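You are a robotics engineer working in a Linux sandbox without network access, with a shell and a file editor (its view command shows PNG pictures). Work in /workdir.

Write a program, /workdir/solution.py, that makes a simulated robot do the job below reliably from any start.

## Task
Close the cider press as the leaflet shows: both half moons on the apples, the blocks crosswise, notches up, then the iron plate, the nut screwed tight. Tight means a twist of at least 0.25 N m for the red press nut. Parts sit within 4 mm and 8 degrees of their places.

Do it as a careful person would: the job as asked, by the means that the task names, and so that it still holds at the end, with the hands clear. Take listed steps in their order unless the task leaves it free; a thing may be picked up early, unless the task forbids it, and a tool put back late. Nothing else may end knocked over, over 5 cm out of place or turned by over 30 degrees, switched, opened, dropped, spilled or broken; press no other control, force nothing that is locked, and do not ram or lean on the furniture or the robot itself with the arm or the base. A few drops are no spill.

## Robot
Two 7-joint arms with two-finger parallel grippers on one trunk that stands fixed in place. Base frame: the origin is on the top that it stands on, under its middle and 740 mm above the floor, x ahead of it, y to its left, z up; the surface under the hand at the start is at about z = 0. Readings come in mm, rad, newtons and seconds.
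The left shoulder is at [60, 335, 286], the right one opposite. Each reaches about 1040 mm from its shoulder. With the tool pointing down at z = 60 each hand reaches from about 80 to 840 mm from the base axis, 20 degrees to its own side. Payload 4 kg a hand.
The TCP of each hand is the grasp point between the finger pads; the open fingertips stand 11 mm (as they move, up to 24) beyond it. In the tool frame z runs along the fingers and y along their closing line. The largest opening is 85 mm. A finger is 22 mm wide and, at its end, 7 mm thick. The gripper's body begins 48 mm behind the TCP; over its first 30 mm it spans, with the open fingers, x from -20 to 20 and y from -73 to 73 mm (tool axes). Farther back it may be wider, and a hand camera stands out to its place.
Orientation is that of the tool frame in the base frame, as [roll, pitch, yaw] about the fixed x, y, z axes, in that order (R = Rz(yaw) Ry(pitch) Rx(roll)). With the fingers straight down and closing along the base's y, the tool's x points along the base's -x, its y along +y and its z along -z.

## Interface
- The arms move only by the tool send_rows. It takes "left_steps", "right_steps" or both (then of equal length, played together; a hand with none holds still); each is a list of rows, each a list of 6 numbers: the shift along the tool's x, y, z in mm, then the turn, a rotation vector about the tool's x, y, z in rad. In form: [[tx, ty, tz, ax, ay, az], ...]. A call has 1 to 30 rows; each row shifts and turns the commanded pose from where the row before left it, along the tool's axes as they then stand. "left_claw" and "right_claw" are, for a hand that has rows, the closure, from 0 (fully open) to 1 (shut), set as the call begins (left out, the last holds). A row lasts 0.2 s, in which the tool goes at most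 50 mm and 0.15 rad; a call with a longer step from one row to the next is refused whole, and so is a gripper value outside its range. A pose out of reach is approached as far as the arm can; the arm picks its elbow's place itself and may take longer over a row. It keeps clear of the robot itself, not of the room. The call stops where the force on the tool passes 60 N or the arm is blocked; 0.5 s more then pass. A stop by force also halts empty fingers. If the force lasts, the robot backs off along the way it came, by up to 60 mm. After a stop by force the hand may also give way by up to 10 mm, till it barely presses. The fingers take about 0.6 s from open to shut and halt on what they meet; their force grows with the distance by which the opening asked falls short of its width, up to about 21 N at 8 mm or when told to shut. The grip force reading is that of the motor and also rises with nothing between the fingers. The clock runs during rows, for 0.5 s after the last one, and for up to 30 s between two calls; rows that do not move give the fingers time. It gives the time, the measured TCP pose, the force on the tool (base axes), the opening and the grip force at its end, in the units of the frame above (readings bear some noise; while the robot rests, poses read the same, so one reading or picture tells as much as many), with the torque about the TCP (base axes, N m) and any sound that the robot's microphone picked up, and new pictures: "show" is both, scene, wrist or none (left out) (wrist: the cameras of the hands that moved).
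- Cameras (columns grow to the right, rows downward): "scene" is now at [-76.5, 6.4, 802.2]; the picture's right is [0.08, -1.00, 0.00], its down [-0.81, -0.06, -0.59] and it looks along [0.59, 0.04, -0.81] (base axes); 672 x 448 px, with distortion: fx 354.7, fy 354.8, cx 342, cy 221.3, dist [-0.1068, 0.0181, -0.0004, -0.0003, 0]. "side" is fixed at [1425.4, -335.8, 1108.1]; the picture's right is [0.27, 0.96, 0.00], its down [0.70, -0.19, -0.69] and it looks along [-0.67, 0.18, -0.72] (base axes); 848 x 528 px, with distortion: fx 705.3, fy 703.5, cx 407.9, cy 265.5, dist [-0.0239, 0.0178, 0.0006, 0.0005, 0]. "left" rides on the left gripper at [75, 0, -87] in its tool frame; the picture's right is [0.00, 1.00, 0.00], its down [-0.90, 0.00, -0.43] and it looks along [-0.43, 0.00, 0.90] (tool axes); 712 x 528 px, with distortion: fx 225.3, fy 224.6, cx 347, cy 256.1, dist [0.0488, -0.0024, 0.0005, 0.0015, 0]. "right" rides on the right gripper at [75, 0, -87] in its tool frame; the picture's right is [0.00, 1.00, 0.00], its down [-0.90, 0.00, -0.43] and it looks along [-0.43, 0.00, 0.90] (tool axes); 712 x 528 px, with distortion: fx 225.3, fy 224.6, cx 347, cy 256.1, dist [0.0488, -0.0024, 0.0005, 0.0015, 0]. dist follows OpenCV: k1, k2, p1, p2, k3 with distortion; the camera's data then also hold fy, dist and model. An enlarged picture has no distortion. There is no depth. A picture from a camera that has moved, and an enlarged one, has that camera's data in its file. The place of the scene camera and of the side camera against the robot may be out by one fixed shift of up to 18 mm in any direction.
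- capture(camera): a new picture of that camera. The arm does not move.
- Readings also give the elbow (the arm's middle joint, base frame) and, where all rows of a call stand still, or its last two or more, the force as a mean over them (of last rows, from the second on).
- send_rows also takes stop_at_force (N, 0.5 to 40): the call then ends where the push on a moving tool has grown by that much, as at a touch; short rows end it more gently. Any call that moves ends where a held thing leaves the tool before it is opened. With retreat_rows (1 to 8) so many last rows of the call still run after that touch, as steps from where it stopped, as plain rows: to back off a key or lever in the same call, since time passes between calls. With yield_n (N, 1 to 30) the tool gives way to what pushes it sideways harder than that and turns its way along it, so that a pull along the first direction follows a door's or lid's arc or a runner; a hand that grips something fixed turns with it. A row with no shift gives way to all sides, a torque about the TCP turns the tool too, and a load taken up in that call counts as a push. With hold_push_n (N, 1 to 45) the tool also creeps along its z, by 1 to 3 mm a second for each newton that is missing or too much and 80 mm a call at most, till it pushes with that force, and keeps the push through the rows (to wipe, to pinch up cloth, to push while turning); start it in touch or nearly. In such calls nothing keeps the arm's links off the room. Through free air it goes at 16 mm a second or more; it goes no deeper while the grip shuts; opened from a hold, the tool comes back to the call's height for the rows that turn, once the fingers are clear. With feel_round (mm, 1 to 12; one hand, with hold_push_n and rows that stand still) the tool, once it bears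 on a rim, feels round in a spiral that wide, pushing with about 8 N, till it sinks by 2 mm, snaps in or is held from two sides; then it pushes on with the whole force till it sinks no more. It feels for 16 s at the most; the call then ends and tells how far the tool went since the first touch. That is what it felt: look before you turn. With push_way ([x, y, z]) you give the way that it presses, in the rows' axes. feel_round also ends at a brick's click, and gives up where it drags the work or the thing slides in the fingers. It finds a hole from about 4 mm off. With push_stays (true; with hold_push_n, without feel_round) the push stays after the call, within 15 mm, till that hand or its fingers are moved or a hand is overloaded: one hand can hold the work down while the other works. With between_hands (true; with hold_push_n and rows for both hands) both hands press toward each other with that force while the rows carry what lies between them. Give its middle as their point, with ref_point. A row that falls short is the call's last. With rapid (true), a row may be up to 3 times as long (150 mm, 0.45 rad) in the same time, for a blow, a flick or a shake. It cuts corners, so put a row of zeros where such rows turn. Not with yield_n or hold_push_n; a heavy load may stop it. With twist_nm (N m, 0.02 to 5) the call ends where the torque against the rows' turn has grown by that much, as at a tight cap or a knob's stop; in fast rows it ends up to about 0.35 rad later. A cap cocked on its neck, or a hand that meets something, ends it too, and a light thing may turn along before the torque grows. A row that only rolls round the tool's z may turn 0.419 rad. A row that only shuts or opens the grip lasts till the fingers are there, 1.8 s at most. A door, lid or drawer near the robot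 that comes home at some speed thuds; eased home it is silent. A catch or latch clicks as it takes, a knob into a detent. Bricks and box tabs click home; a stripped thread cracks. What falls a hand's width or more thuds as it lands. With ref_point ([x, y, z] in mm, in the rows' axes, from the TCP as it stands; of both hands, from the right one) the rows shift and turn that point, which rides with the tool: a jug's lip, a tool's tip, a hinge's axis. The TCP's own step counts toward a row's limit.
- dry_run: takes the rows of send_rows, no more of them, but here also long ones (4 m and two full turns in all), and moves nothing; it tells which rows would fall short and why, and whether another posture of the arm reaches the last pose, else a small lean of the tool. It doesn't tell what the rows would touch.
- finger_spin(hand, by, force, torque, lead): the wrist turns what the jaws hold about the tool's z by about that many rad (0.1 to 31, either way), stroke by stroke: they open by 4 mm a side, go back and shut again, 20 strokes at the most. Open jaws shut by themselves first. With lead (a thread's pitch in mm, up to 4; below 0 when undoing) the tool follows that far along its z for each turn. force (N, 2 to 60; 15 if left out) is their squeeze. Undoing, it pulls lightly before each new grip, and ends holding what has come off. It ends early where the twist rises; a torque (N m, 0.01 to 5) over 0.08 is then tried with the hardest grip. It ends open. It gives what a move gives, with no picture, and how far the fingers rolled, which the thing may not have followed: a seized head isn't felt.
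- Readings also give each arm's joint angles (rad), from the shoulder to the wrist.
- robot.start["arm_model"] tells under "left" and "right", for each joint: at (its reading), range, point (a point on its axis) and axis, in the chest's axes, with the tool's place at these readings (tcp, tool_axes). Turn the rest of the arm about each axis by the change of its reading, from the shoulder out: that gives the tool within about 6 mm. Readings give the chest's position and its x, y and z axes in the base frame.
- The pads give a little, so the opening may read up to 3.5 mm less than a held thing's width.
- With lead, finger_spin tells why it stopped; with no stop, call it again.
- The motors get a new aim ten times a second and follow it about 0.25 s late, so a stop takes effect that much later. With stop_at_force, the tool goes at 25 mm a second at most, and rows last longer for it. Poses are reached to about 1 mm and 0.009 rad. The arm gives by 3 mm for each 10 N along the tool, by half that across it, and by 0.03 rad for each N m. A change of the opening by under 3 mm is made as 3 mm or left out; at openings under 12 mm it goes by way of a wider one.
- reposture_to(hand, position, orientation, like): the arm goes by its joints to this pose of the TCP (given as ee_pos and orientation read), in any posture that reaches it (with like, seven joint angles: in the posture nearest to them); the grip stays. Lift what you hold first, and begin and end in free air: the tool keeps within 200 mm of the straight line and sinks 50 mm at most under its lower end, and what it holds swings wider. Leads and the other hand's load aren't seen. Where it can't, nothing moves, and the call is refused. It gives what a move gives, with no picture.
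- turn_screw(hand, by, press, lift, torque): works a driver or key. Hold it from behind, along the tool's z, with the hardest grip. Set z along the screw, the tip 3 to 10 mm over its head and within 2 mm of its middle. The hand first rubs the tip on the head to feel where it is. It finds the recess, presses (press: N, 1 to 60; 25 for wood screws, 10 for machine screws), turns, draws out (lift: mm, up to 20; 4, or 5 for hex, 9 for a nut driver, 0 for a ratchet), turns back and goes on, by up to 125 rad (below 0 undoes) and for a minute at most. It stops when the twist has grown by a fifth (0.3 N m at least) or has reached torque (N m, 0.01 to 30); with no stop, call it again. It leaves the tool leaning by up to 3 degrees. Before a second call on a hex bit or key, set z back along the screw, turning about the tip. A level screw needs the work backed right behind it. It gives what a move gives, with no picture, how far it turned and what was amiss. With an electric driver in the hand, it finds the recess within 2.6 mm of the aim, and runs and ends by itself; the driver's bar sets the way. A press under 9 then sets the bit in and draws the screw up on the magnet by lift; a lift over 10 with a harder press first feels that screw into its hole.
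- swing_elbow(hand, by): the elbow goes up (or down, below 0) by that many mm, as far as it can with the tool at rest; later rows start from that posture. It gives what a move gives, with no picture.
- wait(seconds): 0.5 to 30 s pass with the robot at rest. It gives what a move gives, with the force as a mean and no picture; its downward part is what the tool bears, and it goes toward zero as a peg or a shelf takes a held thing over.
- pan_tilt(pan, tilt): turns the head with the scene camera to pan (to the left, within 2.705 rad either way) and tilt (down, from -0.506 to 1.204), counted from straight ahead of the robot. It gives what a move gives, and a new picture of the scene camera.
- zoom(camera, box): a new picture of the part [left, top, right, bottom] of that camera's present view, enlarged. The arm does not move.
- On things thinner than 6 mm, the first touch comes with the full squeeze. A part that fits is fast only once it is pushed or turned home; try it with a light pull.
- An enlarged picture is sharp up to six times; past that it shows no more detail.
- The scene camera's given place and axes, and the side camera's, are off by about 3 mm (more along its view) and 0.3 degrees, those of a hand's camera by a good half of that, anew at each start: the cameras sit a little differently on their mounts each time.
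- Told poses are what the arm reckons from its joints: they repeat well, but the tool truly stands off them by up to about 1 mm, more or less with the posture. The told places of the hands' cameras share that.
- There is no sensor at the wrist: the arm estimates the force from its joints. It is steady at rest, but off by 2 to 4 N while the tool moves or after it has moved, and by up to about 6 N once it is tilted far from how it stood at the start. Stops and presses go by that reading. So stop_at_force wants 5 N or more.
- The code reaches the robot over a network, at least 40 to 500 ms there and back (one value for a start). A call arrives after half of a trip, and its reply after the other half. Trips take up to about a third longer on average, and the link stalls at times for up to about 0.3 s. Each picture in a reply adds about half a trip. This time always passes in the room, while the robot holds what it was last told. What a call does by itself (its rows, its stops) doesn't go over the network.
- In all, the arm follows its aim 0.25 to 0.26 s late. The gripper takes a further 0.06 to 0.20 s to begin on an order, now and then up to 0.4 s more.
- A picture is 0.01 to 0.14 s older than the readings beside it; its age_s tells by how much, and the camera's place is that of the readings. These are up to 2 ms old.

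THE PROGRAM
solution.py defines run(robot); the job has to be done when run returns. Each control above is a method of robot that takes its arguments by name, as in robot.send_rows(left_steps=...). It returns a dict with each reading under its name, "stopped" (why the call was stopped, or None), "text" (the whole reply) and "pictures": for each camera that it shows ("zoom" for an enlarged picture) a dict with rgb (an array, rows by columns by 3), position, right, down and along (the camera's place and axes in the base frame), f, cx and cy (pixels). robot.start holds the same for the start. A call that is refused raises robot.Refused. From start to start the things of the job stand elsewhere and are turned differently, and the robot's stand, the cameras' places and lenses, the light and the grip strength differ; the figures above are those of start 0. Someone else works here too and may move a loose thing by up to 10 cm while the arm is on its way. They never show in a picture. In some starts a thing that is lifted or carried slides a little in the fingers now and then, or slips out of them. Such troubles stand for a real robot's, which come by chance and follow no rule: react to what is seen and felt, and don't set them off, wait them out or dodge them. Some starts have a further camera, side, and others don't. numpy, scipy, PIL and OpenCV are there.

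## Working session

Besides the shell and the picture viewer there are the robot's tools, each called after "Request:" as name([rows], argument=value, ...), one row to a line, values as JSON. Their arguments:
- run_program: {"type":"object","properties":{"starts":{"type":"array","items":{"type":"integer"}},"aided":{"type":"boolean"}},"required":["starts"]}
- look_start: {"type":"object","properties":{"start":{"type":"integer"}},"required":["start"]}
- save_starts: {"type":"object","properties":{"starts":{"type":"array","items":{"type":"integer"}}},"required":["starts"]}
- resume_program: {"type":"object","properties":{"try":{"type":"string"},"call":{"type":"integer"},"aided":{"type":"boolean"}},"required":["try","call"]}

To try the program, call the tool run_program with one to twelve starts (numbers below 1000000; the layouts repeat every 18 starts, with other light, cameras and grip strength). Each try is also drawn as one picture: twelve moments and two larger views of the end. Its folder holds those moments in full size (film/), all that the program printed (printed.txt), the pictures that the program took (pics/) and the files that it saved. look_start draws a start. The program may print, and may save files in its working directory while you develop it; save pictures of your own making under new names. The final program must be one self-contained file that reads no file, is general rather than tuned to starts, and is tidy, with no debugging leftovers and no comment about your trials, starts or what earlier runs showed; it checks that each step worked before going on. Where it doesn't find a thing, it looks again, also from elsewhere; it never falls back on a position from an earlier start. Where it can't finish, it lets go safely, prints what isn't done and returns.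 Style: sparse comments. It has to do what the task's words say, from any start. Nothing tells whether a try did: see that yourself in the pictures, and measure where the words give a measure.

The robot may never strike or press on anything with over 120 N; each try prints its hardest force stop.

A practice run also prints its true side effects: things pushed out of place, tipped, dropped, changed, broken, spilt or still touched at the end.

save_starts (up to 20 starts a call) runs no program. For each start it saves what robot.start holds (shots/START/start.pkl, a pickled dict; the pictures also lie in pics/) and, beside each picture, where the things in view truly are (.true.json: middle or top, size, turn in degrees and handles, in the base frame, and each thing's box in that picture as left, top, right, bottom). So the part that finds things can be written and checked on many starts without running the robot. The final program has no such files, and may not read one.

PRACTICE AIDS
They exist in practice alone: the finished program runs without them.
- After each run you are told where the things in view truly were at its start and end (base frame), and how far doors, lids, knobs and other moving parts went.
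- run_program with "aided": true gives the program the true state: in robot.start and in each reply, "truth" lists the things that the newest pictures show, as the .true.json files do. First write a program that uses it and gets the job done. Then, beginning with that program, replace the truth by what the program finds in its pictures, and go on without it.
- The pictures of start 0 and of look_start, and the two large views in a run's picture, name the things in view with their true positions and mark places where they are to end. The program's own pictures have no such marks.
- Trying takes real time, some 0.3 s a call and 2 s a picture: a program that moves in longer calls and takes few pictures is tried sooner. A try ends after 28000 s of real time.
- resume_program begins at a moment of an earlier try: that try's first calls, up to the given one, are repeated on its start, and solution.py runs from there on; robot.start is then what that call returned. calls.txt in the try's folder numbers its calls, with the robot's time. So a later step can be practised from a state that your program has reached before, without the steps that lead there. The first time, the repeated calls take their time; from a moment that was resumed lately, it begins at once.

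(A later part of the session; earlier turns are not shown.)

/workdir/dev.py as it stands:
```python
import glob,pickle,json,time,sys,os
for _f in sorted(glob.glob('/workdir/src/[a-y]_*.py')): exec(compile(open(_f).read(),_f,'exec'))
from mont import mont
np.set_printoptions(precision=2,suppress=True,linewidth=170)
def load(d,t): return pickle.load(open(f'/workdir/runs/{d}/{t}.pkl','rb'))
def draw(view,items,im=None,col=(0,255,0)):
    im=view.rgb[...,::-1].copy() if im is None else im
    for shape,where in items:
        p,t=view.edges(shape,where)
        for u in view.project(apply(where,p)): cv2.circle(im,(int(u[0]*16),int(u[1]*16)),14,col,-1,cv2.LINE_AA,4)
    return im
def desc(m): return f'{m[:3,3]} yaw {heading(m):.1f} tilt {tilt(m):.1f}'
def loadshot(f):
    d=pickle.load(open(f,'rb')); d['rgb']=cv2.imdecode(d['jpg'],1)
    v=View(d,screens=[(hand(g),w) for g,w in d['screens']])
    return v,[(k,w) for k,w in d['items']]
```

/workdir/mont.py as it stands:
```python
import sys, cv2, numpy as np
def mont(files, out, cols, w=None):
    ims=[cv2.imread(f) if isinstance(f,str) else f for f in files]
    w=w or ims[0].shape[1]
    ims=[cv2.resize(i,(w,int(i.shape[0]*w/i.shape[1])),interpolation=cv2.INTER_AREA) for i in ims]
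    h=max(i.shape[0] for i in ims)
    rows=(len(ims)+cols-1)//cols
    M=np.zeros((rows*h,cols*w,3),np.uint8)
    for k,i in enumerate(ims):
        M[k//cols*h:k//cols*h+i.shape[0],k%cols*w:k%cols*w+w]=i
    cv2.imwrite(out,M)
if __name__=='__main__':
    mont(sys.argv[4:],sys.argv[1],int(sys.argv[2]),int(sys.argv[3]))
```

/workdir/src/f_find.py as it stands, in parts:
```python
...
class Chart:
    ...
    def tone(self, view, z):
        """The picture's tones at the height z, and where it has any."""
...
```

Request:
run_program(starts=[1,2,3,9,10,11,12,13,14,15,16,17])

```text
start 1: the program ran to its end; ended at 1089 s after 539 calls; force stops 0; side effects: none; picture: runs/020_start1/film.png
truly, at the start (base frame, mm): cider press middle [505.0, -103.0, 135.0], turned 135.0 degrees; half moon plate middle [544.0, 84.0, 28.0], turned 135.0 degrees; half moon plate middle [426.0, 201.0, 28.0], turned 135.0 degrees; oak block middle [746.0, -81.0, 24.0], turned 135.0 degrees; oak block middle [707.0, -120.0, 24.0], turned 135.0 degrees; oak block middle [647.0, -253.0, 24.0], turned 28.0 degrees; oak block middle [866.0, -183.0, 24.0], turned -18.0 degrees; oak block middle [787.0, -313.0, 24.0], turned -50.0 degrees; oak block middle [713.0, -332.0, 24.0], turned 121.0 degrees; iron pressure plate middle [362.0, 10.0, 25.0], turned 164.0 degrees; red press nut middle [252.0, 120.0, 24.0], turned -70.0 degrees; press board middle [530.0, -78.0, 6.0], turned 135.0 degrees; leaflet middle [452.0, -508.0, 133.0], turned 142.0 degrees
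truly, at the end (base frame, mm): cider press middle [505.0, -103.0, 135.0], turned 135.0 degrees; half moon plate middle [473.0, -135.0, 137.0], turned 135.0 degrees; half moon plate middle [523.0, -84.0, 137.0], turned -45.0 degrees; oak block middle [480.0, -91.0, 188.0], turned -135.0 degrees; oak block middle [517.0, -128.0, 148.0], turned -135.0 degrees; oak block middle [480.0, -128.0, 168.0], turned 135.0 degrees; oak block middle [516.0, -128.0, 188.0], turned 45.0 degrees; oak block middle [517.0, -91.0, 168.0], turned 135.0 degrees; oak block middle [480.0, -92.0, 148.0], turned 45.0 degrees; iron pressure plate middle [497.0, -110.0, 213.0], turned 14.0 degrees; red press nut middle [498.0, -110.0, 238.0], turned -45.0 degrees; leaflet middle [452.0, -508.0, 133.0], turned 142.0 degrees
The press is closed and its nut is tight.

start 2: the program ran to its end; ended at 1072 s after 555 calls; force stops 0; side effects: none; picture: runs/020_start2/film.png
truly, at the start (base frame, mm): cider press middle [441.0, 224.0, 135.0], turned 87.0 degrees; half moon plate middle [605.0, 321.0, 28.0], turned 87.0 degrees; half moon plate middle [642.0, 475.0, 28.0], turned -35.0 degrees; oak block middle [414.0, 43.0, 24.0], turned 132.0 degrees; oak block middle [564.0, 63.0, 24.0], turned 87.0 degrees; oak block middle [636.0, 107.0, 24.0], turned -104.0 degrees; oak block middle [629.0, -88.0, 24.0], turned 113.0 degrees; oak block middle [503.0, -42.0, 24.0], turned 6.0 degrees; oak block middle [460.0, -134.0, 20.0], turned 12.0 degrees; iron pressure plate middle [431.0, 429.0, 25.0], turned 161.0 degrees; red press nut middle [527.0, 579.0, 20.0], turned -108.0 degrees; leaflet middle [165.0, -36.0, 133.0], turned 91.0 degrees; press board middle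 [476.0, 222.0, 6.0], turned 87.0 degrees
truly, at the end (base frame, mm): cider press middle [441.0, 224.0, 135.0], turned 87.0 degrees; half moon plate middle [467.0, 222.0, 138.0], turned -93.0 degrees; half moon plate middle [396.0, 226.0, 137.0], turned 87.0 degrees; oak block middle [406.0, 225.0, 168.0], turned -93.0 degrees; oak block middle [430.0, 198.0, 188.0], turned -3.0 degrees; oak block middle [433.0, 250.0, 148.0], turned 178.0 degrees; oak block middle [430.0, 199.0, 148.0], turned 177.0 degrees; oak block middle [458.0, 223.0, 168.0], turned -93.0 degrees; oak block middle [433.0, 250.0, 188.0], turned -3.0 degrees; iron pressure plate middle [432.0, 223.0, 213.0], turned 161.0 degrees; red press nut middle [432.0, 224.0, 238.0], turned 48.0 degrees
Looking again: the press is not where it was
The press is closed and its nut is tight.

start 3: the program ran to its end; ended at 1035 s after 532 calls; force stops 0; side effects: none; picture: runs/020_start3/film.png
truly, at the start (base frame, mm): cider press middle [508.0, -106.0, 135.0], turned 135.0 degrees; half moon plate middle [546.0, 81.0, 28.0], turned 135.0 degrees; half moon plate middle [429.0, 198.0, 28.0], turned 135.0 degrees; oak block middle [732.0, -49.0, 24.0], turned -52.0 degrees; oak block middle [710.0, -123.0, 24.0], turned 135.0 degrees; oak block middle [671.0, -162.0, 24.0], turned 135.0 degrees; oak block middle [636.0, -270.0, 24.0], turned -97.0 degrees; oak block middle [708.0, -336.0, 24.0], turned 20.0 degrees; oak block middle [769.0, -183.0, 24.0], turned -127.0 degrees; iron pressure plate middle [421.0, 45.0, 25.0], turned 127.0 degrees; red press nut middle [305.0, 168.0, 24.0], turned -12.0 degrees
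truly, at the end (base frame, mm): cider press middle [508.0, -106.0, 135.0], turned 135.0 degrees; half moon plate middle [476.0, -137.0, 137.0], turned 135.0 degrees; half moon plate middle [526.0, -87.0, 137.0], turned -45.0 degrees; oak block middle [482.0, -94.0, 188.0], turned -135.0 degrees; oak block middle [483.0, -130.0, 168.0], turned 135.0 degrees; oak block middle [520.0, -94.0, 168.0], turned 136.0 degrees; oak block middle [519.0, -130.0, 148.0], turned 45.0 degrees; oak block middle [483.0, -94.0, 148.0], turned 45.0 degrees; oak block middle [518.0, -132.0, 188.0], turned 45.0 degrees; iron pressure plate middle [500.0, -112.0, 213.0], turned -83.0 degrees; red press nut middle [501.0, -112.0, 238.0], turned 137.0 degrees; leaflet middle [479.0, -465.0, 133.0], turned 142.0 degrees
The press is closed and its nut is tight.

start 9: the program ran to its end; ended at 1208 s after 552 calls; force stops 0; side effects: none; picture: runs/020_start9/film.png
truly, at the start (base frame, mm): cider press middle [484.0, 220.0, 135.0], turned 90.0 degrees; half moon plate middle [644.0, 325.0, 28.0], turned 90.0 degrees; half moon plate middle [647.0, 498.0, 28.0], turned -86.0 degrees; oak block middle [657.0, 103.0, 24.0], turned -116.0 degrees; oak block middle [480.0, 7.0, 24.0], turned 86.0 degrees; oak block middle [560.0, 65.0, 24.0], turned 90.0 degrees; oak block middle [670.0, -69.0, 24.0], turned 90.0 degrees; oak block middle [670.0, 20.0, 24.0], turned 174.0 degrees; oak block middle [557.0, -86.0, 24.0], turned 70.0 degrees; iron pressure plate middle [487.0, 389.0, 25.0], turned 89.0 degrees; red press nut middle [459.0, 531.0, 24.0], turned 40.0 degrees; leaflet middle [210.0, -54.0, 133.0], turned 89.0 degrees; press board middle [520.0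, 220.0, 6.0], turned 90.0 degrees
truly, at the end (base frame, mm): cider press middle [485.0, 220.0, 135.0], turned 90.0 degrees; half moon plate middle [439.0, 219.0, 137.0], turned 89.0 degrees; half moon plate middle [511.0, 219.0, 137.0], turned -90.0 degrees; oak block middle [449.0, 220.0, 168.0], turned -90.0 degrees; oak block middle [475.0, 246.0, 188.0], turned 0.0 degrees; oak block middle [476.0, 194.0, 148.0], turned 180.0 degrees; oak block middle [475.0, 195.0, 188.0], turned 1.0 degrees; oak block middle [502.0, 220.0, 168.0], turned 91.0 degrees; oak block middle [475.0, 245.0, 148.0], turned -180.0 degrees; iron pressure plate middle [475.0, 220.0, 213.0], turned 90.0 degrees; red press nut middle [475.0, 220.0, 238.0], turned -144.0 degrees
The press is closed and its nut is tight.

start 10: the program ran to its end; ended at 2592 s after 930 calls; force stops 0; side effects: none; picture: runs/020_start10/film.png
truly, at the start (base frame, mm): cider press middle [434.0, 220.0, 135.0], turned 90.0 degrees; half moon plate middle [594.0, 325.0, 28.0], turned 90.0 degrees; half moon plate middle [636.0, 500.0, 28.0], turned -122.0 degrees; oak block middle [621.0, 195.0, 24.0], turned 142.0 degrees; oak block middle [586.0, -11.0, 24.0], turned -106.0 degrees; oak block middle [419.0, -54.0, 24.0], turned 0.0 degrees; oak block middle [670.0, -122.0, 12.0], turned 86.0 degrees; oak block middle [403.0, 55.0, 24.0], turned -1.0 degrees; oak block middle [531.0, -101.0, 24.0], turned -174.0 degrees; iron pressure plate middle [417.0, 393.0, 25.0], turned -87.0 degrees; red press nut middle [390.0, 533.0, 24.0], turned -6.0 degrees; leaflet middle [172.0, -21.0, 133.0], turned 90.0 degrees; press board middle [470.0, 220.0, 6.0], turned 90.0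 degrees
truly, at the end (base frame, mm): cider press middle [434.0, 220.0, 135.0], turned 90.0 degrees; half moon plate middle [461.0, 219.0, 138.0], turned -90.0 degrees; half moon plate middle [389.0, 220.0, 138.0], turned 90.0 degrees; oak block middle [425.0, 245.0, 148.0], turned 179.0 degrees; oak block middle [400.0, 220.0, 168.0], turned 91.0 degrees; oak block middle [423.0, 194.0, 188.0], turned -180.0 degrees; oak block middle [670.0, -122.0, 12.0], turned 86.0 degrees; oak block middle [426.0, 194.0, 148.0], turned -1.0 degrees; oak block middle [451.0, 220.0, 168.0], turned -89.0 degrees; iron pressure plate middle [417.0, 393.0, 25.0], turned -87.0 degrees; red press nut middle [390.0, 533.0, 24.0], turned -6.0 degrees; leaflet middle [172.0, -21.0, 133.0], turned 90.0 degrees; press board middle [470.0, 220.0, 6.0], turned 90.0 degrees
Looking again: the left arm did not arrive: stopped in row 8 (left hand): the held thing left the tool; the commanded pose is now the measured one
Looking again: the block is not where it was
Looking again: the block is not where it was
Looking again: the block is not where it was
Looking again: the block is not where it was
Looking again: the block is not where it was
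Looking again: the block is not where it was
Looking again: the block is not where it was
Looking again: the block is not where it was
Looking again: the block is not where it was
Looking again: the block is not where it was
Looking again: the block is not where it was
Looking again: the left arm finds no clear way
Looking again: the left arm finds no clear way
Looking again: the left arm finds no clear way
Not done: still to be put on: 1 block, 1 plate, 1 nut; the nut is not tight.

start 11: the program ran to its end; ended at 1216 s after 557 calls; force stops 0; side effects: none; picture: runs/020_start11/film.png
truly, at the start (base frame, mm): cider press middle [518.0, -113.0, 135.0], turned 136.0 degrees; half moon plate middle [631.0, 67.0, 28.0], turned -18.0 degrees; half moon plate middle [436.0, 191.0, 28.0], turned 136.0 degrees; oak block middle [777.0, -86.0, 24.0], turned -51.0 degrees; oak block middle [721.0, -128.0, 24.0], turned 136.0 degrees; oak block middle [682.0, -167.0, 24.0], turned 136.0 degrees; oak block middle [790.0, -235.0, 24.0], turned 122.0 degrees; oak block middle [701.0, -248.0, 24.0], turned 136.0 degrees; oak block middle [613.0, -299.0, 24.0], turned -161.0 degrees; iron pressure plate middle [383.0, 9.0, 25.0], turned -169.0 degrees; red press nut middle [253.0, 154.0, 13.0], turned -42.0 degrees; press board middle [543.0, -87.0, 6.0], turned 136.0 degrees; leaflet middle [453.0, -491.0, 133.0], turned 141.0 degrees
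truly, at the end (base frame, mm): cider press middle [519.0, -112.0, 135.0], turned 135.0 degrees; half moon plate middle [537.0, -93.0, 138.0], turned -44.0 degrees; half moon plate middle [487.0, -144.0, 137.0], turned 135.0 degrees; oak block middle [495.0, -100.0, 188.0], turned -138.0 degrees; oak block middle [494.0, -100.0, 148.0], turned -135.0 degrees; oak block middle [493.0, -137.0, 168.0], turned -47.0 degrees; oak block middle [530.0, -139.0, 188.0], turned -138.0 degrees; oak block middle [530.0, -138.0, 148.0], turned 45.0 degrees; oak block middle [531.0, -102.0, 168.0], turned 133.0 degrees; iron pressure plate middle [512.0, -120.0, 213.0], turned 37.0 degrees; red press nut middle [512.0, -119.0, 238.0], turned 107.0 degrees; leaflet middle [453.0, -491.0, 133.0], turned 141.0 degrees
The press is closed and its nut is tight.

start 12: the program ran to its end; ended at 1241 s after 607 calls; force stops 0; side effects: none; picture: runs/020_start12/film.png
truly, at the start (base frame, mm): cider press middle [505.0, -32.0, 135.0], turned 135.0 degrees; half moon plate middle [544.0, 155.0, 28.0], turned 135.0 degrees; half moon plate middle [426.0, 272.0, 28.0], turned 135.0 degrees; oak block middle [716.0, 91.0, 12.0], turned 134.0 degrees; oak block middle [754.0, -266.0, 24.0], turned -117.0 degrees; oak block middle [710.0, -68.0, 24.0], turned -130.0 degrees; oak block middle [841.0, -106.0, 24.0], turned 135.0 degrees; oak block middle [802.0, -144.0, 24.0], turned 135.0 degrees; oak block middle [622.0, -212.0, 24.0], turned 171.0 degrees; iron pressure plate middle [357.0, 91.0, 25.0], turned -105.0 degrees; red press nut middle [250.0, 264.0, 12.0], turned -157.0 degrees; leaflet middle [475.0, -422.0, 133.0], turned 131.0 degrees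; press board middle [530.0, -7.0, 6.0], turned 135.0 degrees
truly, at the end (base frame, mm): cider press middle [505.0, -32.0, 135.0], turned 135.0 degrees; half moon plate middle [473.0, -64.0, 138.0], turned 134.0 degrees; half moon plate middle [526.0, -14.0, 137.0], turned -46.0 degrees; oak block middle [481.0, -19.0, 188.0], turned 42.0 degrees; oak block middle [482.0, -21.0, 148.0], turned -137.0 degrees; oak block middle [517.0, -58.0, 148.0], turned -137.0 degrees; oak block middle [516.0, -58.0, 188.0], turned -139.0 degrees; oak block middle [518.0, -21.0, 168.0], turned 132.0 degrees; oak block middle [479.0, -56.0, 168.0], turned -47.0 degrees; iron pressure plate middle [499.0, -38.0, 213.0], turned -108.0 degrees; red press nut middle [499.0, -39.0, 238.0], turned 79.0 degrees; leaflet middle [475.0, -422.0, 133.0], turned 131.0 degrees
The press is closed and its nut is tight.

start 13: the program ran to its end; ended at 1007 s after 512 calls; force stops 0; side effects: none; picture: runs/020_start13/film.png
truly, at the start (base frame, mm): cider press middle [486.0, 334.0, 135.0], turned 89.0 degrees; half moon plate middle [646.0, 437.0, 28.0], turned 89.0 degrees; half moon plate middle [649.0, 603.0, 28.0], turned 89.0 degrees; oak block middle [679.0, 193.0, 24.0], turned 54.0 degrees; oak block middle [614.0, 178.0, 24.0], turned 89.0 degrees; oak block middle [676.0, 311.0, 24.0], turned -159.0 degrees; oak block middle [437.0, 133.0, 24.0], turned -9.0 degrees; oak block middle [612.0, 44.0, 24.0], turned 89.0 degrees; oak block middle [475.0, 64.0, 24.0], turned -157.0 degrees; iron pressure plate middle [426.0, 520.0, 25.0], turned -66.0 degrees; red press nut middle [453.0, 648.0, 24.0], turned 9.0 degrees; leaflet middle [217.0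, 22.0, 133.0], turned 93.0 degrees; press board middle [521.0, 334.0, 6.0], turned 89.0 degrees
truly, at the end (base frame, mm): cider press middle [486.0, 334.0, 135.0], turned 89.0 degrees; half moon plate middle [441.0, 334.0, 138.0], turned 89.0 degrees; half moon plate middle [513.0, 334.0, 137.0], turned -90.0 degrees; oak block middle [477.0, 308.0, 148.0], turned 178.0 degrees; oak block middle [502.0, 334.0, 168.0], turned 89.0 degrees; oak block middle [451.0, 334.0, 168.0], turned -91.0 degrees; oak block middle [477.0, 360.0, 188.0], turned -1.0 degrees; oak block middle [476.0, 308.0, 188.0], turned -1.0 degrees; oak block middle [477.0, 359.0, 148.0], turned 180.0 degrees; iron pressure plate middle [477.0, 334.0, 213.0], turned -66.0 degrees; red press nut middle [477.0, 334.0, 238.0], turned -133.0 degrees
The press is closed and its nut is tight.

start 14: the program ran to its end; ended at 1355 s after 489 calls; force stops 0; side effects: none; picture: runs/020_start14/film.png
truly, at the start (base frame, mm): cider press middle [448.0, -117.0, 135.0], turned 136.0 degrees; half moon plate middle [484.0, 71.0, 28.0], turned 136.0 degrees; half moon plate middle [366.0, 187.0, 28.0], turned 136.0 degrees; oak block middle [688.0, -93.0, 24.0], turned 136.0 degrees; oak block middle [594.0, -14.0, 24.0], turned -76.0 degrees; oak block middle [591.0, -313.0, 24.0], turned -47.0 degrees; oak block middle [579.0, -180.0, 24.0], turned -143.0 degrees; oak block middle [745.0, -226.0, 24.0], turned 136.0 degrees; oak block middle [664.0, -186.0, 24.0], turned 42.0 degrees; iron pressure plate middle [301.0, -13.0, 25.0], turned -157.0 degrees; red press nut middle [214.0, 186.0, 13.0], turned 113.0 degrees; press board middle [472.0, -91.0, 6.0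], turned 136.0 degrees; leaflet middle [476.0, -526.0, 133.0], turned 135.0 degrees
truly, at the end (base frame, mm): cider press middle [448.0, -117.0, 135.0], turned 136.0 degrees; half moon plate middle [415.0, -149.0, 138.0], turned 135.0 degrees; half moon plate middle [466.0, -99.0, 138.0], turned -44.0 degrees; oak block middle [688.0, -93.0, 24.0], turned 136.0 degrees; oak block middle [423.0, -106.0, 150.0], turned 45.0 degrees; oak block middle [591.0, -313.0, 24.0], turned -47.0 degrees; oak block middle [579.0, -180.0, 24.0], turned -143.0 degrees; oak block middle [745.0, -226.0, 24.0], turned 136.0 degrees; oak block middle [664.0, -186.0, 24.0], turned 42.0 degrees; iron pressure plate middle [301.0, -13.0, 25.0], turned -157.0 degrees; red press nut middle [214.0, 186.0, 13.0], turned 113.0 degrees; leaflet middle [476.0, -526.0, 133.0], turned 135.0 degrees
Looking again: the block lies beside its seat
Looking again: no grip brings a block to its place
Looking again: no grip brings a block to its place
Looking again: no grip brings a block to its place
Looking again: no grip brings a block to its place
Looking again: no grip brings a block to its place
Looking again: no grip brings a block to its place
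Looking again: no grip brings a block to its place
Looking again: no grip brings a block to its place
Looking again: no grip brings a block to its place
Looking again: no grip brings a block to its place
Looking again: no grip brings a block to its place
Looking again: no grip brings a block to its place
Looking again: no grip brings a block to its place
Not done: still to be put on: 6 block, 1 plate, 1 nut; the nut is not tight.

start 15: the program ran to its end; ended at 1204 s after 629 calls; force stops 0; side effects: none; picture: runs/020_start15/film.png
truly, at the start (base frame, mm): cider press middle [508.0, -96.0, 135.0], turned 134.0 degrees; half moon plate middle [551.0, 90.0, 28.0], turned 134.0 degrees; half moon plate middle [437.0, 210.0, 28.0], turned 134.0 degrees; oak block middle [749.0, -81.0, 24.0], turned 134.0 degrees; oak block middle [800.0, -220.0, 24.0], turned 149.0 degrees; oak block middle [611.0, -264.0, 24.0], turned -110.0 degrees; oak block middle [667.0, -196.0, 24.0], turned -58.0 degrees; oak block middle [668.0, -306.0, 24.0], turned 46.0 degrees; oak block middle [779.0, -328.0, 22.0], turned 146.0 degrees; iron pressure plate middle [395.0, 37.0, 25.0], turned 53.0 degrees; red press nut middle [292.0, 200.0, 13.0], turned 79.0 degrees
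truly, at the end (base frame, mm): cider press middle [507.0, -96.0, 135.0], turned 133.0 degrees; half moon plate middle [474.0, -128.0, 137.0], turned 133.0 degrees; half moon plate middle [526.0, -78.0, 137.0], turned -47.0 degrees; oak block middle [518.0, -121.0, 188.0], turned 44.0 degrees; oak block middle [483.0, -84.0, 188.0], turned -136.0 degrees; oak block middle [517.0, -121.0, 148.0], turned 44.0 degrees; oak block middle [482.0, -121.0, 168.0], turned -47.0 degrees; oak block middle [483.0, -84.0, 148.0], turned 44.0 degrees; oak block middle [519.0, -85.0, 168.0], turned 133.0 degrees; iron pressure plate middle [500.0, -102.0, 213.0], turned -96.0 degrees; red press nut middle [500.0, -102.0, 238.0], turned -81.0 degrees; leaflet middle [428.0, -505.0, 133.0], turned 134.0 degrees
Looking again: the right arm did not arrive: stopped in row 4 (right hand): the held thing left the tool; the commanded pose is now the measured one
Looking again: the left arm finds no clear way
Looking again: the block slipped out
The press is closed and its nut is tight.

start 16: the program ran to its end; ended at 1243 s after 523 calls; force stops 0; side effects: none; picture: runs/020_start16/film.png
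truly, at the start (base frame, mm): cider press middle [454.0, -45.0, 135.0], turned 133.0 degrees; half moon plate middle [500.0, 141.0, 28.0], turned 133.0 degrees; half moon plate middle [387.0, 263.0, 28.0], turned 133.0 degrees; oak block middle [818.0, -95.0, 12.0], turned 136.0 degrees; oak block middle [609.0, -268.0, 24.0], turned -70.0 degrees; oak block middle [614.0, -107.0, 24.0], turned 133.0 degrees; oak block middle [518.0, -174.0, 24.0], turned -131.0 degrees; oak block middle [772.0, -181.0, 24.0], turned -84.0 degrees; oak block middle [705.0, -206.0, 24.0], turned 133.0 degrees; iron pressure plate middle [340.0, 145.0, 25.0], turned 123.0 degrees; red press nut middle [176.0, 192.0, 18.0], turned 61.0 degrees; leaflet middle [420.0, -440.0, 133.0], turned 126.0 degrees; press board middle [480.0, -21.0, 6.0], turned 133.0 degrees
truly, at the end (base frame, mm): cider press middle [454.0, -45.0, 135.0], turned 133.0 degrees; half moon plate middle [421.0, -76.0, 138.0], turned 132.0 degrees; half moon plate middle [474.0, -27.0, 138.0], turned -47.0 degrees; oak block middle [465.0, -71.0, 188.0], turned -137.0 degrees; oak block middle [428.0, -69.0, 168.0], turned 133.0 degrees; oak block middle [464.0, -70.0, 148.0], turned -137.0 degrees; oak block middle [466.0, -34.0, 168.0], turned -46.0 degrees; oak block middle [772.0, -181.0, 24.0], turned -84.0 degrees; oak block middle [429.0, -34.0, 148.0], turned -138.0 degrees; iron pressure plate middle [340.0, 145.0, 25.0], turned 123.0 degrees; red press nut middle [176.0, 192.0, 18.0], turned 61.0 degrees; leaflet middle [420.0, -440.0, 133.0], turned 126.0 degrees
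Looking again: no grip brings a block to its place
Looking again: no grip brings a block to its place
Looking again: no grip brings a block to its place
Looking again: no grip brings a block to its place
Looking again: no grip brings a block to its place
Looking again: no grip brings a block to its place
Looking again: no grip brings a block to its place
Not done: still to be put on: 1 block, 1 plate, 1 nut; the nut is not tight.

start 17: the program ran to its end; ended at 1047 s after 504 calls; force stops 0; side effects: none; picture: runs/020_start17/film.png
truly, at the start (base frame, mm): cider press middle [510.0, -101.0, 135.0], turned 135.0 degrees; half moon plate middle [549.0, 86.0, 28.0], turned 135.0 degrees; half moon plate middle [431.0, 203.0, 28.0], turned 135.0 degrees; oak block middle [711.0, -328.0, 24.0], turned -135.0 degrees; oak block middle [737.0, -105.0, 24.0], turned -145.0 degrees; oak block middle [590.0, -247.0, 24.0], turned 28.0 degrees; oak block middle [679.0, 1.0, 24.0], turned 105.0 degrees; oak block middle [826.0, -200.0, 24.0], turned 180.0 degrees; oak block middle [768.0, -252.0, 24.0], turned 135.0 degrees; iron pressure plate middle [353.0, 14.0, 25.0], turned 151.0 degrees; red press nut middle [323.0, 250.0, 12.0], turned -127.0 degrees; leaflet middle [469.0, -501.0, 133.0], turned 121.0 degrees; press board middle [536.0, -76.0, 6.0], turned 135.0 degrees
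truly, at the end (base frame, mm): cider press middle [511.0, -101.0, 135.0], turned 135.0 degrees; half moon plate middle [479.0, -133.0, 137.0], turned 135.0 degrees; half moon plate middle [530.0, -83.0, 137.0], turned -45.0 degrees; oak block middle [486.0, -126.0, 168.0], turned 135.0 degrees; oak block middle [522.0, -126.0, 148.0], turned -135.0 degrees; oak block middle [522.0, -125.0, 188.0], turned -135.0 degrees; oak block middle [487.0, -90.0, 148.0], turned 45.0 degrees; oak block middle [486.0, -89.0, 188.0], turned -135.0 degrees; oak block middle [523.0, -90.0, 168.0], turned 135.0 degrees; iron pressure plate middle [504.0, -108.0, 213.0], turned 1.0 degrees; red press nut middle [504.0, -108.0, 238.0], turned 108.0 degrees; leaflet middle [469.0, -501.0, 133.0], turned 121.0 degrees
The press is closed and its nut is tight.
```

```bash
cd /workdir; ./lg 020_start14 230 480; ls runs/020_start14 | grep -e placed -e unseated | grep jpg | tr '\n' ' '
```

```text
232   PLACED 0.56 <0.8 -0.7 -0.3 | 0.5 -0.1 0.1>
232 BLOCK left True cost 3.40 area 180 [590.63 -11.55  23.76] tilt 1 lean 1/0
255   locate 0.61 <3.1 2.3 2.3 | -2.4 2.2 0.2> gap -0.4
265   locate 0.58 <0.3 -0.4 -0.9 | -4.2 -0.1 -0.2> gap -2.1
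273   at None <-0.3 -0.1 0.2 | 0.1 0.2 -0.1> [ 2.6 -0.6  1.1]
274   shut 24.80 28.1 [ 1.8 -0.9  0.3]
278   hold 0.58 <0.4 -0.6 0.3 | -0.4 -0.5 0.3> gap 24.80
290   hold 0.55 <0.1 -0.1 0.3 | -0.2 0.0 -0.1> gap 24.80
294   hold 0.53 <0.3 0.0 -0.0 | -0.2 -0.9 -0.3> gap 24.80
300   down 4.50 None <0.1 -0.2 0.3 | -0.2 0.0 0.2> [ 1.6 -0.4 -0.8]
305   PLACED 0.58 <0.2 -0.3 1.8 | 12.5 0.1 -0.2>
305 TROUBLE the block lies beside its seat
318 press [ 441.04 -123.02    0.1 ] 0.66 <439.8 -126.7 -0.5 | -0.0 -0.0 9.7>
381 survey 2 [('p', 0.68, 0), ('b', 0.62, 6), ('b', 0.62, 3), ('b', 0.6, 2), ('b', 0.59, 7), ('b', 0.58, 12), ('b', 0.51, 13), ('n', 0.5, 3)] rest []
381 TROUBLE no grip brings a block to its place
397 press [ 439.82 -126.65    0.  ] 0.68 <439.8 -126.7 -0.7 | -0.0 -0.0 9.6>
460 survey 2 [('p', 0.67, 0), ('b', 0.63, 5), ('b', 0.63, 6), ('b', 0.62, 4), ('b', 0.59, 12), ('b', 0.59, 7), ('b', 0.52, 13), ('n', 0.51, 4)] rest []
460 TROUBLE no grip brings a block to its place
475 press [ 439.83 -126.71    0.  ] 0.67 <440.2 -126.9 -0.7 | -0.0 0.0 9.6>
s015_placed.jpg s021_placed.jpg s027_placed.jpg 
```

```bash
cd /workdir && ./lg 020_start16 | grep -e BLOCK -e TROUBLE -e survey -e CHANGED -e PLACED | head -40; echo; ./lg 020_start10 | grep -e BLOCK -e TROUBLE -e survey -e CHANGED -e LOST -e locate | tail -n +8 | head -60
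```

```text
142 survey 0 [('b', 0.64, 4), ('b', 0.63, 2), ('b', 0.63, 4), ('p', 0.63, 1), ('b', 0.62, 3), ('m', 0.6, 0), ('b', 0.57, 88), ('b', 0.57, 4), ('m', 0.52, 1), ('n', 0.45, 20)] rest [('b', 0.31)]
232   PLACED 0.60 <-0.8 0.2 -0.3 | 0.0 0.3 -0.3>
289   PLACED 0.66 <0.5 0.0 -0.4 | 0.2 -0.2 0.3>
289 BLOCK left True cost 3.41 area 180 [ 615.39 -108.59   25.23] tilt 4 lean 4/0
367   PLACED 0.58 <0.3 -1.0 -0.2 | 0.0 0.2 0.2>
367 BLOCK left True cost 3.42 area 180 [ 518.17 -174.17   24.73] tilt 4 lean 4/0
377 CHANGED
377 BLOCK right True cost 3.70 area 180 [ 705.86 -207.13   24.53] tilt 2 lean 2/0
460   PLACED 0.62 <1.6 1.3 1.2 | -1.4 2.2 -0.4>
460 BLOCK right True cost 1.37 area 332 [ 608.04 -267.25   31.09] tilt 4 lean 4/0
523   PLACED 0.55 <0.3 -0.2 0.1 | 0.0 -0.2 0.0>
523 BLOCK right True cost 1.37 area 332 [ 517.38 -172.69   25.7 ] tilt 5 lean 5/0
584   PLACED 0.57 <0.7 -0.3 -0.2 | 0.0 0.2 0.2>
584 BLOCK right True cost 2.71 area 312 [ 773.64 -182.34   22.77] tilt 3 lean 3/0
592 CHANGED
592 BLOCK left False cost 14.40 area 104 [820.94 -95.3    9.94] tilt 88 lean 31/60
661 BLOCK left True cost 4.93 area 244 [ 635.89 -185.63   64.  ] tilt 90 lean 45/45
735   PLACED 0.57 <-0.3 0.5 0.3 | -0.0 -0.3 -0.0>
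735 TROUBLE no grip brings a block to its place
780 survey 7 [('p', 0.63, 0), ('b', 0.63, 3), ('n', 0.51, 20)] rest []
780 BLOCK left True cost 5.95 area 244 [ 773.21 -180.88   23.41] tilt 3 lean 42/45
795 CHANGED
795 TROUBLE no grip brings a block to its place
847 survey 7 [('p', 0.63, 1), ('b', 0.6, 1), ('n', 0.49, 20)] rest []
847 BLOCK right False cost 5.61 area 336 [ 773.08 -180.68   23.84] tilt 1 lean 15/15
858 CHANGED
858 TROUBLE no grip brings a block to its place
910 survey 7 [('p', 0.62, 1), ('b', 0.61, 3), ('n', 0.5, 20)] rest []
910 BLOCK right False cost 7.05 area 232 [ 772.38 -182.18   22.85] tilt 3 lean 18/15
928 CHANGED
928 TROUBLE no grip brings a block to its place
981 survey 7 [('b', 0.62, 2), ('p', 0.62, 1), ('n', 0.49, 21)] rest []
981 BLOCK right True cost 5.64 area 312 [ 773.7  -181.95   22.66] tilt 2 lean 2/0
998 CHANGED
998 TROUBLE no grip brings a block to its place
1052 survey 7 [('b', 0.62, 2), ('p', 0.61, 1), ('n', 0.5, 20)] rest []
1052 BLOCK right True cost 7.37 area 312 [ 772.28 -181.3    22.32] tilt 2 lean 2/0
1078 CHANGED
1078 TROUBLE no grip brings a block to its place
1132 survey 7 [('b', 0.62, 3), ('p', 0.62, 1), ('n', 0.49, 21)] rest []

222   locate 0.55 <0.1 -0.8 -0.2 | -5.0 -0.0 -0.1> gap -0.6
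253 BLOCK left True cost 3.57 area 156 [416.79 -54.    25.19] tilt 3 lean 3/0
266   locate 0.60 <-0.9 -0.3 1.0 | -4.0 -3.6 -0.1> gap 0.1
273   locate 0.56 <-0.1 -0.3 -0.3 | -4.7 -0.2 0.0> gap -1.3
292 TROUBLE the left arm did not arrive: row 8 (left hand): the held thing left the tool
292 LOST block [-199.17  -55.17  156.73]
349 survey 3 [('p', 0.68, 1), ('b', 0.64, 4), ('b', 0.63, 85), ('b', 0.63, 5), ('b', 0.61, 4), ('b', 0.56, 172), ('n', 0.45, 2)] rest [('b', 0.38)]
349 BLOCK left True cost 3.57 area 156 [619.68 194.87  24.08] tilt 4 lean 4/0
366   locate 0.62 <-0.5 0.2 0.7 | 3.6 -0.9 1.3> gap -0.6
376   locate 0.59 <-0.3 -0.9 0.6 | -4.8 0.3 -0.1> gap -1.0
414 BLOCK left True cost 1.52 area 332 [ 528.23 -100.7    26.33] tilt 4 lean 4/0
422   locate 0.56 <-1.6 -0.5 -1.5 | -4.2 5.4 0.9> gap -1.1
434   locate 0.59 <-0.4 1.1 0.3 | 5.5 0.5 -0.1> gap -0.7
468 BLOCK left True cost 1.52 area 332 [583.49 -11.56  25.38] tilt 5 lean 5/0
474   locate 0.54 <-0.4 0.2 -1.2 | -4.1 4.8 0.8> gap -0.8
483   locate 0.60 <-0.5 1.1 1.3 | 5.2 1.4 0.0> gap -0.5
522 BLOCK left False cost 9.96 area 308 [690.94 132.86  13.62] tilt 172 lean 37/45
531   locate 0.37 <1.7 1.9 -6.9 | 3.1 0.0 0.6> gap 0.3
531 TROUBLE the block is not where it was
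572 survey 6 [('b', 0.67, 89), ('p', 0.66, 1), ('b', 0.56, 172), ('n', 0.46, 3)] rest [('b', 0.37)]
572 BLOCK left False cost 10.47 area 288 [691.26 131.7   13.29] tilt 172 lean 37/45
585   locate 0.38 <0.9 1.1 0.3 | 3.0 14.6 0.9> gap -19.0
585 TROUBLE the block is not where it was
623 survey 6 [('b', 0.68, 90), ('p', 0.66, 0), ('b', 0.56, 172), ('n', 0.46, 3)] rest [('b', 0.38)]
623 BLOCK left False cost 11.05 area 296 [443.64  23.47  26.32] tilt 90 lean 30/60
635   locate 0.59 <-0.6 -1.1 -0.2 | -3.4 0.0 -0.8> gap 0.2
642   locate 0.66 <-0.3 -0.6 -1.4 | 5.1 0.0 2.0> gap -1.3
673 BLOCK right True cost 5.23 area 244 [441.22  -5.35  64.  ] tilt 90 lean 45/45
687   locate 0.56 <-0.2 2.2 -3.0 | -0.4 0.7 0.1> gap 0.0
694   locate 0.48 <0.6 0.6 -1.0 | 3.8 -0.2 -0.0> gap -0.5
731 BLOCK right False cost 10.85 area 308 [691.23 132.37  13.65] tilt 172 lean 53/45
744   locate 0.31 <11.7 1.5 0.1 | 3.2 -3.4 0.4> gap -2.2
744 TROUBLE the block is not where it was
949 survey 7 [('p', 0.68, 0), ('n', 0.52, 1), ('b', 0.5, 164)] rest [('b', 0.35), ('b', 0.39), ('b', 0.38), ('b', 0.41), ('b', 0.31)]
949 BLOCK left False cost 9.97 area 372 [727.56 571.75  24.98] tilt 164 lean 44/30
985   locate 0.21 <-1.8 0.1 -0.4 | -87.5 -0.7 2.4> gap -2.5
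985 TROUBLE the block is not where it was
1240 survey 7 [('p', 0.68, 0), ('n', 0.55, 3), ('b', 0.48, 166)] rest [('b', 0.39), ('b', 0.33), ('b', 0.32), ('b', 0.36), ('b', 0.3), ('b', 0.31), ('b', 0.51), ('b', 0.5), ('b', 0.37)]
1240 BLOCK left False cost 14.36 area 232 [312.8  515.06  28.14] tilt 166 lean 45/45
1267   locate 0.30 <8.2 4.7 -1.0 | 1.6 2.2 0.5> gap -2.0
1267 TROUBLE the block is not where it was
1319 survey 7 [('p', 0.66, 0), ('n', 0.51, 2), ('b', 0.44, 90)] rest []
1319 BLOCK right False cost 12.23 area 192 [415.71 194.78 219.77] tilt 90 lean 31/60
1361   locate 0.32 <10.7 -2.1 3.1 | -2.9 -0.1 -5.1> gap 193.4
1361 TROUBLE the block is not where it was
1540 survey 7 [('p', 0.67, 0), ('b', 0.54, 169), ('n', 0.53, 177)] rest [('b', 0.31), ('b', 0.3), ('b', 0.31), ('b', 0.33), ('b', 0.38), ('b', 0.41), ('b', 0.31)]
1540 BLOCK left False cost 12.53 area 308 [686.9  686.7   21.08] tilt 169 lean 51/45
1575   locate 0.44 <-5.6 1.2 8.2 | 3.5 -20.3 -0.2> gap -13.3
1575 CHANGED
1575 BLOCK left False cost 11.67 area 288 [689.56 681.91  12.69] tilt 164 lean 31/45
1582   locate 0.36 <-3.1 0.9 1.2 | 3.1 25.6 -0.2> gap -9.8
1582 TROUBLE the block is not where it was
1668 survey 7 [('p', 0.62, 0), ('b', 0.51, 170), ('n', 0.47, 176)] rest [('b', 0.34), ('b', 0.39), ('b', 0.32)]
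1668 BLOCK left False cost 10.01 area 308 [686.96 228.48  21.36] tilt 170 lean 38/45
1704   locate 0.32 <1.0 2.9 0.7 | 2.7 12.0 0.6> gap -8.3
1704 TROUBLE the block is not where it was
1920 survey 7 [('p', 0.65, 0), ('n', 0.52, 177), ('b', 0.45, 160)] rest [('b', 0.43), ('b', 0.31), ('b', 0.44), ('b', 0.44), ('b', 0.44), ('b', 0.33), ('b', 0.41), ('b', 0.41), ('b', 0.3), ('b', 0.5), ('b', 0.3
1920 BLOCK right False cost 9.34 area 308 [ 464.24 -137.29   47.25] tilt 160 lean 26/45
1958   locate 0.39 <0.3 -0.7 -0.0 | -2.7 12.8 0.8> gap 29.1
1958 CHANGED
```

```bash
cd /workdir && ./lg 020_start14 170 232; ./py mont.py tmp/b.png 3 520 runs/020_start14/s021_placed.jpg runs/020_start14/s026_hold.jpg runs/020_start14/s027_placed.jpg $(ls runs/020_start10/s*_locate.jpg | sed -n '15p;16p;21p')
```

```text
172   down 0.50 None <-0.6 -0.2 -0.4 | 0.2 0.1 -0.0> [ 1.4  0.3 -1.6]
177   PLACED 0.56 <-0.1 0.7 -0.0 | 0.3 0.1 -0.2>
177 MOON left True cost 0.93 area 352 [364.03 187.01  26.8 ] tilt 4 lean 4/0
184   locate 0.59 <-1.0 0.3 -1.7 | 4.1 0.1 0.0> gap -0.3
191   locate 0.63 <0.1 -0.1 0.1 | 0.1 -0.1 0.1> gap -0.1
199   at None <-0.5 -1.0 0.5 | 0.1 0.1 0.0> [ 2.4 -1.2  0.8]
201   shut 24.80 28.1 [ 2.5 -0.7  0.7]
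204   hold 0.60 <-0.7 -0.3 -0.2 | -0.4 0.5 -0.1> gap 24.80
215   hold 0.55 <-0.4 0.3 0.2 | 0.5 0.6 0.2> gap 24.80
219   hold 0.55 <0.1 0.1 0.0 | 0.2 0.3 0.1> gap 24.80
227   down 0.50 None <0.6 -0.6 0.1 | -0.0 -0.1 0.2> [ 3.3 -0.5 -0.3]
232   PLACED 0.56 <0.8 -0.7 -0.3 | 0.5 -0.1 0.1>
232 BLOCK left True cost 3.40 area 180 [590.63 -11.55  23.76] tilt 1 lean 1/0
```

View /workdir/tmp/b.png

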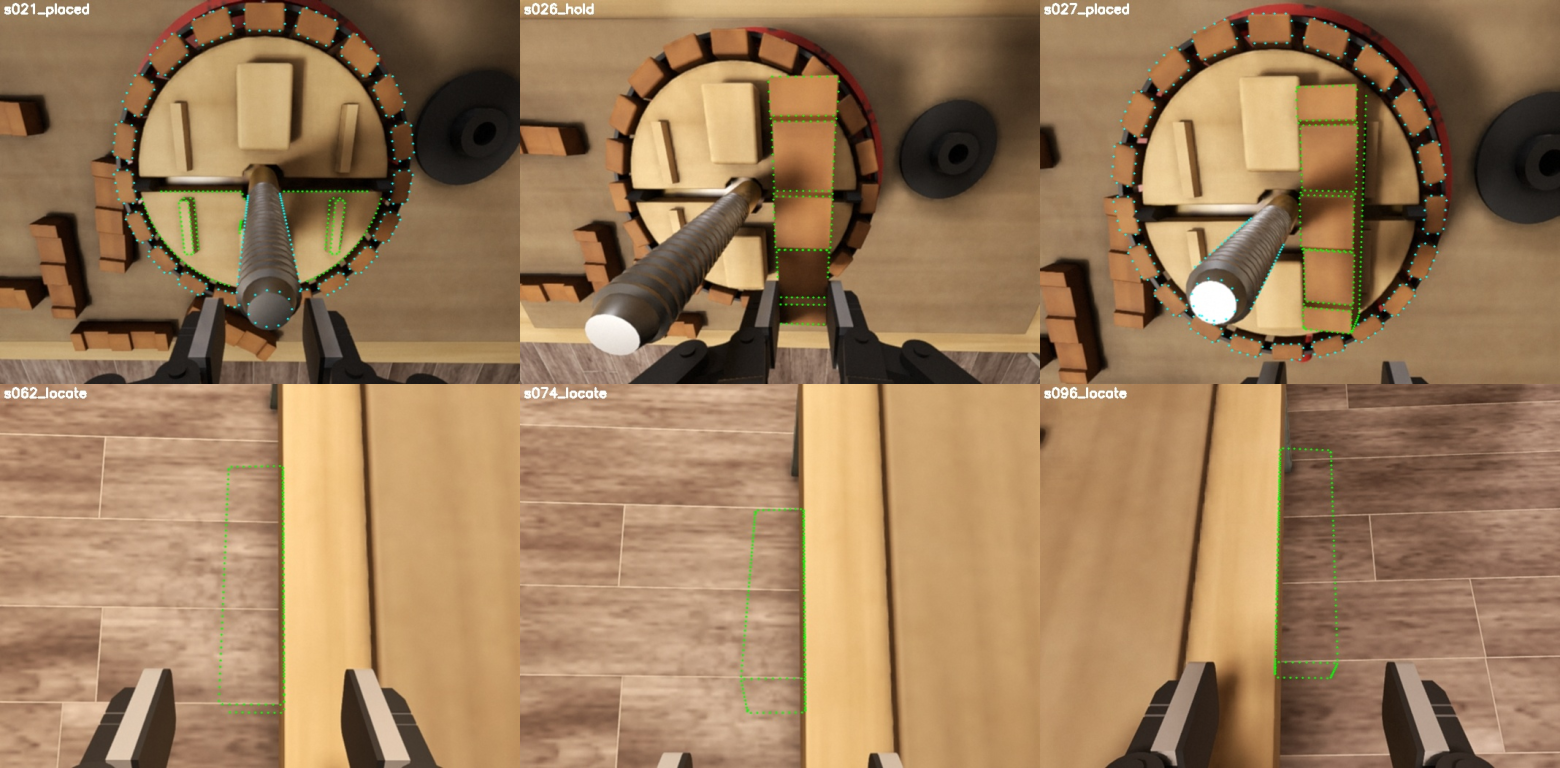

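```bash
cd /workdir && ./lg 020_start16 584 592; ./lg 020_start16 780 1000 | grep -v -e stack -e closer -e ' press'; ./lg 020_start10 0 150 | grep -v closer | cut -c1-250; ./mo 020_start10 4 400 2 3 4 5 6 7 8 9 && cp tmp/a.png tmp/b.png
```

```text
584   PLACED 0.57 <0.7 -0.3 -0.2 | 0.0 0.2 0.2>
584 BLOCK right True cost 2.71 area 312 [ 773.64 -182.34   22.77] tilt 3 lean 3/0
592   locate 0.67 <-1.3 -1.5 1.6 | -4.6 0.7 -1.0> gap -1.6
592 CHANGED
592 BLOCK left False cost 14.40 area 104 [820.94 -95.3    9.94] tilt 88 lean 31/60
780 survey 7 [('p', 0.63, 0), ('b', 0.63, 3), ('n', 0.51, 20)] rest []
780 BLOCK left True cost 5.95 area 244 [ 773.21 -180.88   23.41] tilt 3 lean 42/45
795   locate 0.54 <-1.1 -1.4 1.5 | -4.1 -2.1 -1.1> gap -0.0
795 CHANGED
795 TROUBLE no grip brings a block to its place
847 survey 7 [('p', 0.63, 1), ('b', 0.6, 1), ('n', 0.49, 20)] rest []
847 BLOCK right False cost 5.61 area 336 [ 773.08 -180.68   23.84] tilt 1 lean 15/15
858   locate 0.65 <0.9 -1.6 0.4 | -4.5 2.2 0.3> gap -1.3
858 CHANGED
858 TROUBLE no grip brings a block to its place
910 survey 7 [('p', 0.62, 1), ('b', 0.61, 3), ('n', 0.5, 20)] rest []
910 BLOCK right False cost 7.05 area 232 [ 772.38 -182.18   22.85] tilt 3 lean 18/15
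928   locate 0.56 <-0.9 -0.6 1.5 | -5.4 -3.4 -1.5> gap -0.9
928 CHANGED
928 TROUBLE no grip brings a block to its place
981 survey 7 [('b', 0.62, 2), ('p', 0.62, 1), ('n', 0.49, 21)] rest []
981 BLOCK right True cost 5.64 area 312 [ 773.7  -181.95   22.66] tilt 2 lean 2/0
995     lagged [3.83 0.4 ]
998   locate 0.62 <-0.8 -1.8 2.1 | -4.3 1.0 -0.8> gap -1.2
998 CHANGED
998 TROUBLE no grip brings a block to its place
0 START 
11     unwound left [ 0.03 -0.    0.04  0.   -0.01 -0.    0.01]
25 press [416. 207.   0.] 0.72 <421.4 219.7 0.6 | -0.0 0.0 -0.0>
43   offset left [423.92 219.55   2.56   0.4    0.73] 0.26
82   lead [690.53  38.7   10.78] ['block']
91 survey 0 [('b', 0.65, 3), ('b', 0.63, 4), ('b', 0.62, 3), ('b', 0.61, 4), ('b', 0.58, 1), ('p', 0.58, 1), ('b', 0.56, 172), ('m', 0.54, 0), ('m', 0.48, 0), ('n', 0.46, 3)] rest [('b', 0.37)]
91 MOON left True cost 0.88 area 352 [634.6  498.75  27.41] tilt 0 lean 0/0
106   locate 0.61 <-0.2 0.8 -0.2 | 0.2 -0.9 -0.3> gap -0.7
111   locate 0.62 <-0.1 -0.4 0.6 | -0.2 0.1 0.1> gap -0.0
119   at None <0.0 -1.2 0.4 | 0.1 0.4 0.4> [2.2 1.8 0.8]
120   shut 24.80 29.9 [ 2.4  0.8 -0.7]
123   hold 0.59 <-0.2 -0.1 0.0 | -0.2 0.4 0.2> gap 24.80
133   hold 0.55 <0.4 -0.4 -0.0 | -0.3 -0.3 -0.1> gap 24.80
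137   hold 0.63 <-0.1 -0.2 -0.1 | -0.4 0.3 -0.2> gap 24.80
144   down 0.50 None <0.4 0.0 -0.1 | -0.1 -0.4 0.3> [-0.1  1.   0.5]
149   PLACED 0.60 <-0.3 -0.3 -0.2 | 0.4 0.2 -0.4>
149 MOON left True cost 1.05 area 352 [593.25 323.27  25.78] tilt 0 lean 0/0
```

View /workdir/tmp/b.png

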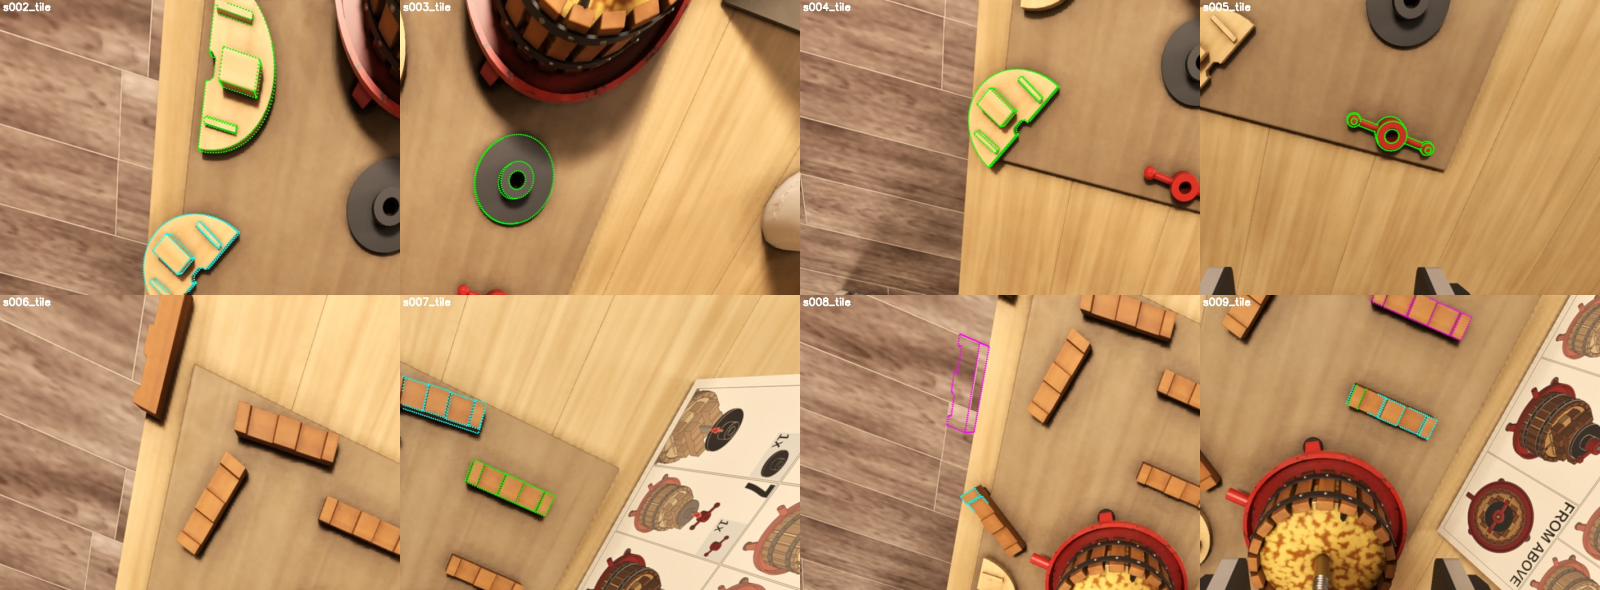

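```bash
cd /workdir && cat > tmp/d3.py <<'E'
from dev import *
fs=['020_start10/s006_tile','020_start10/s008_tile','019_start8/s105_tile','019_start8/s050_tile','020_start14/s027_placed','019_start6/s006_tile','020_start2/s006_tile','020_start11/s006_tile']
ims=[]
for f in fs:
    v,_=loadshot('runs/'+f+'.pkl')
    c=v.tone[...,1]+v.tone[...,2]
    base=np.percentile(c[::4,::4],40)
    m=np.clip((c-base)/0.7,0,1)
    a=cv2.resize(v.rgb[...,::-1],(400,300)); b=cv2.resize(cv2.applyColorMap((m*255).astype(np.uint8),cv2.COLORMAP_JET),(400,300))
    cv2.putText(b,'%.2f'%base,(5,20),0,.6,(255,255,255),2)
    ims.append(np.hstack([a,b]))
cv2.imwrite('tmp/a.png',np.vstack([np.hstack(ims[k:k+2]) for k in range(0,8,2)]))
E
./py tmp/d3.py
```

```text
(no output)
```

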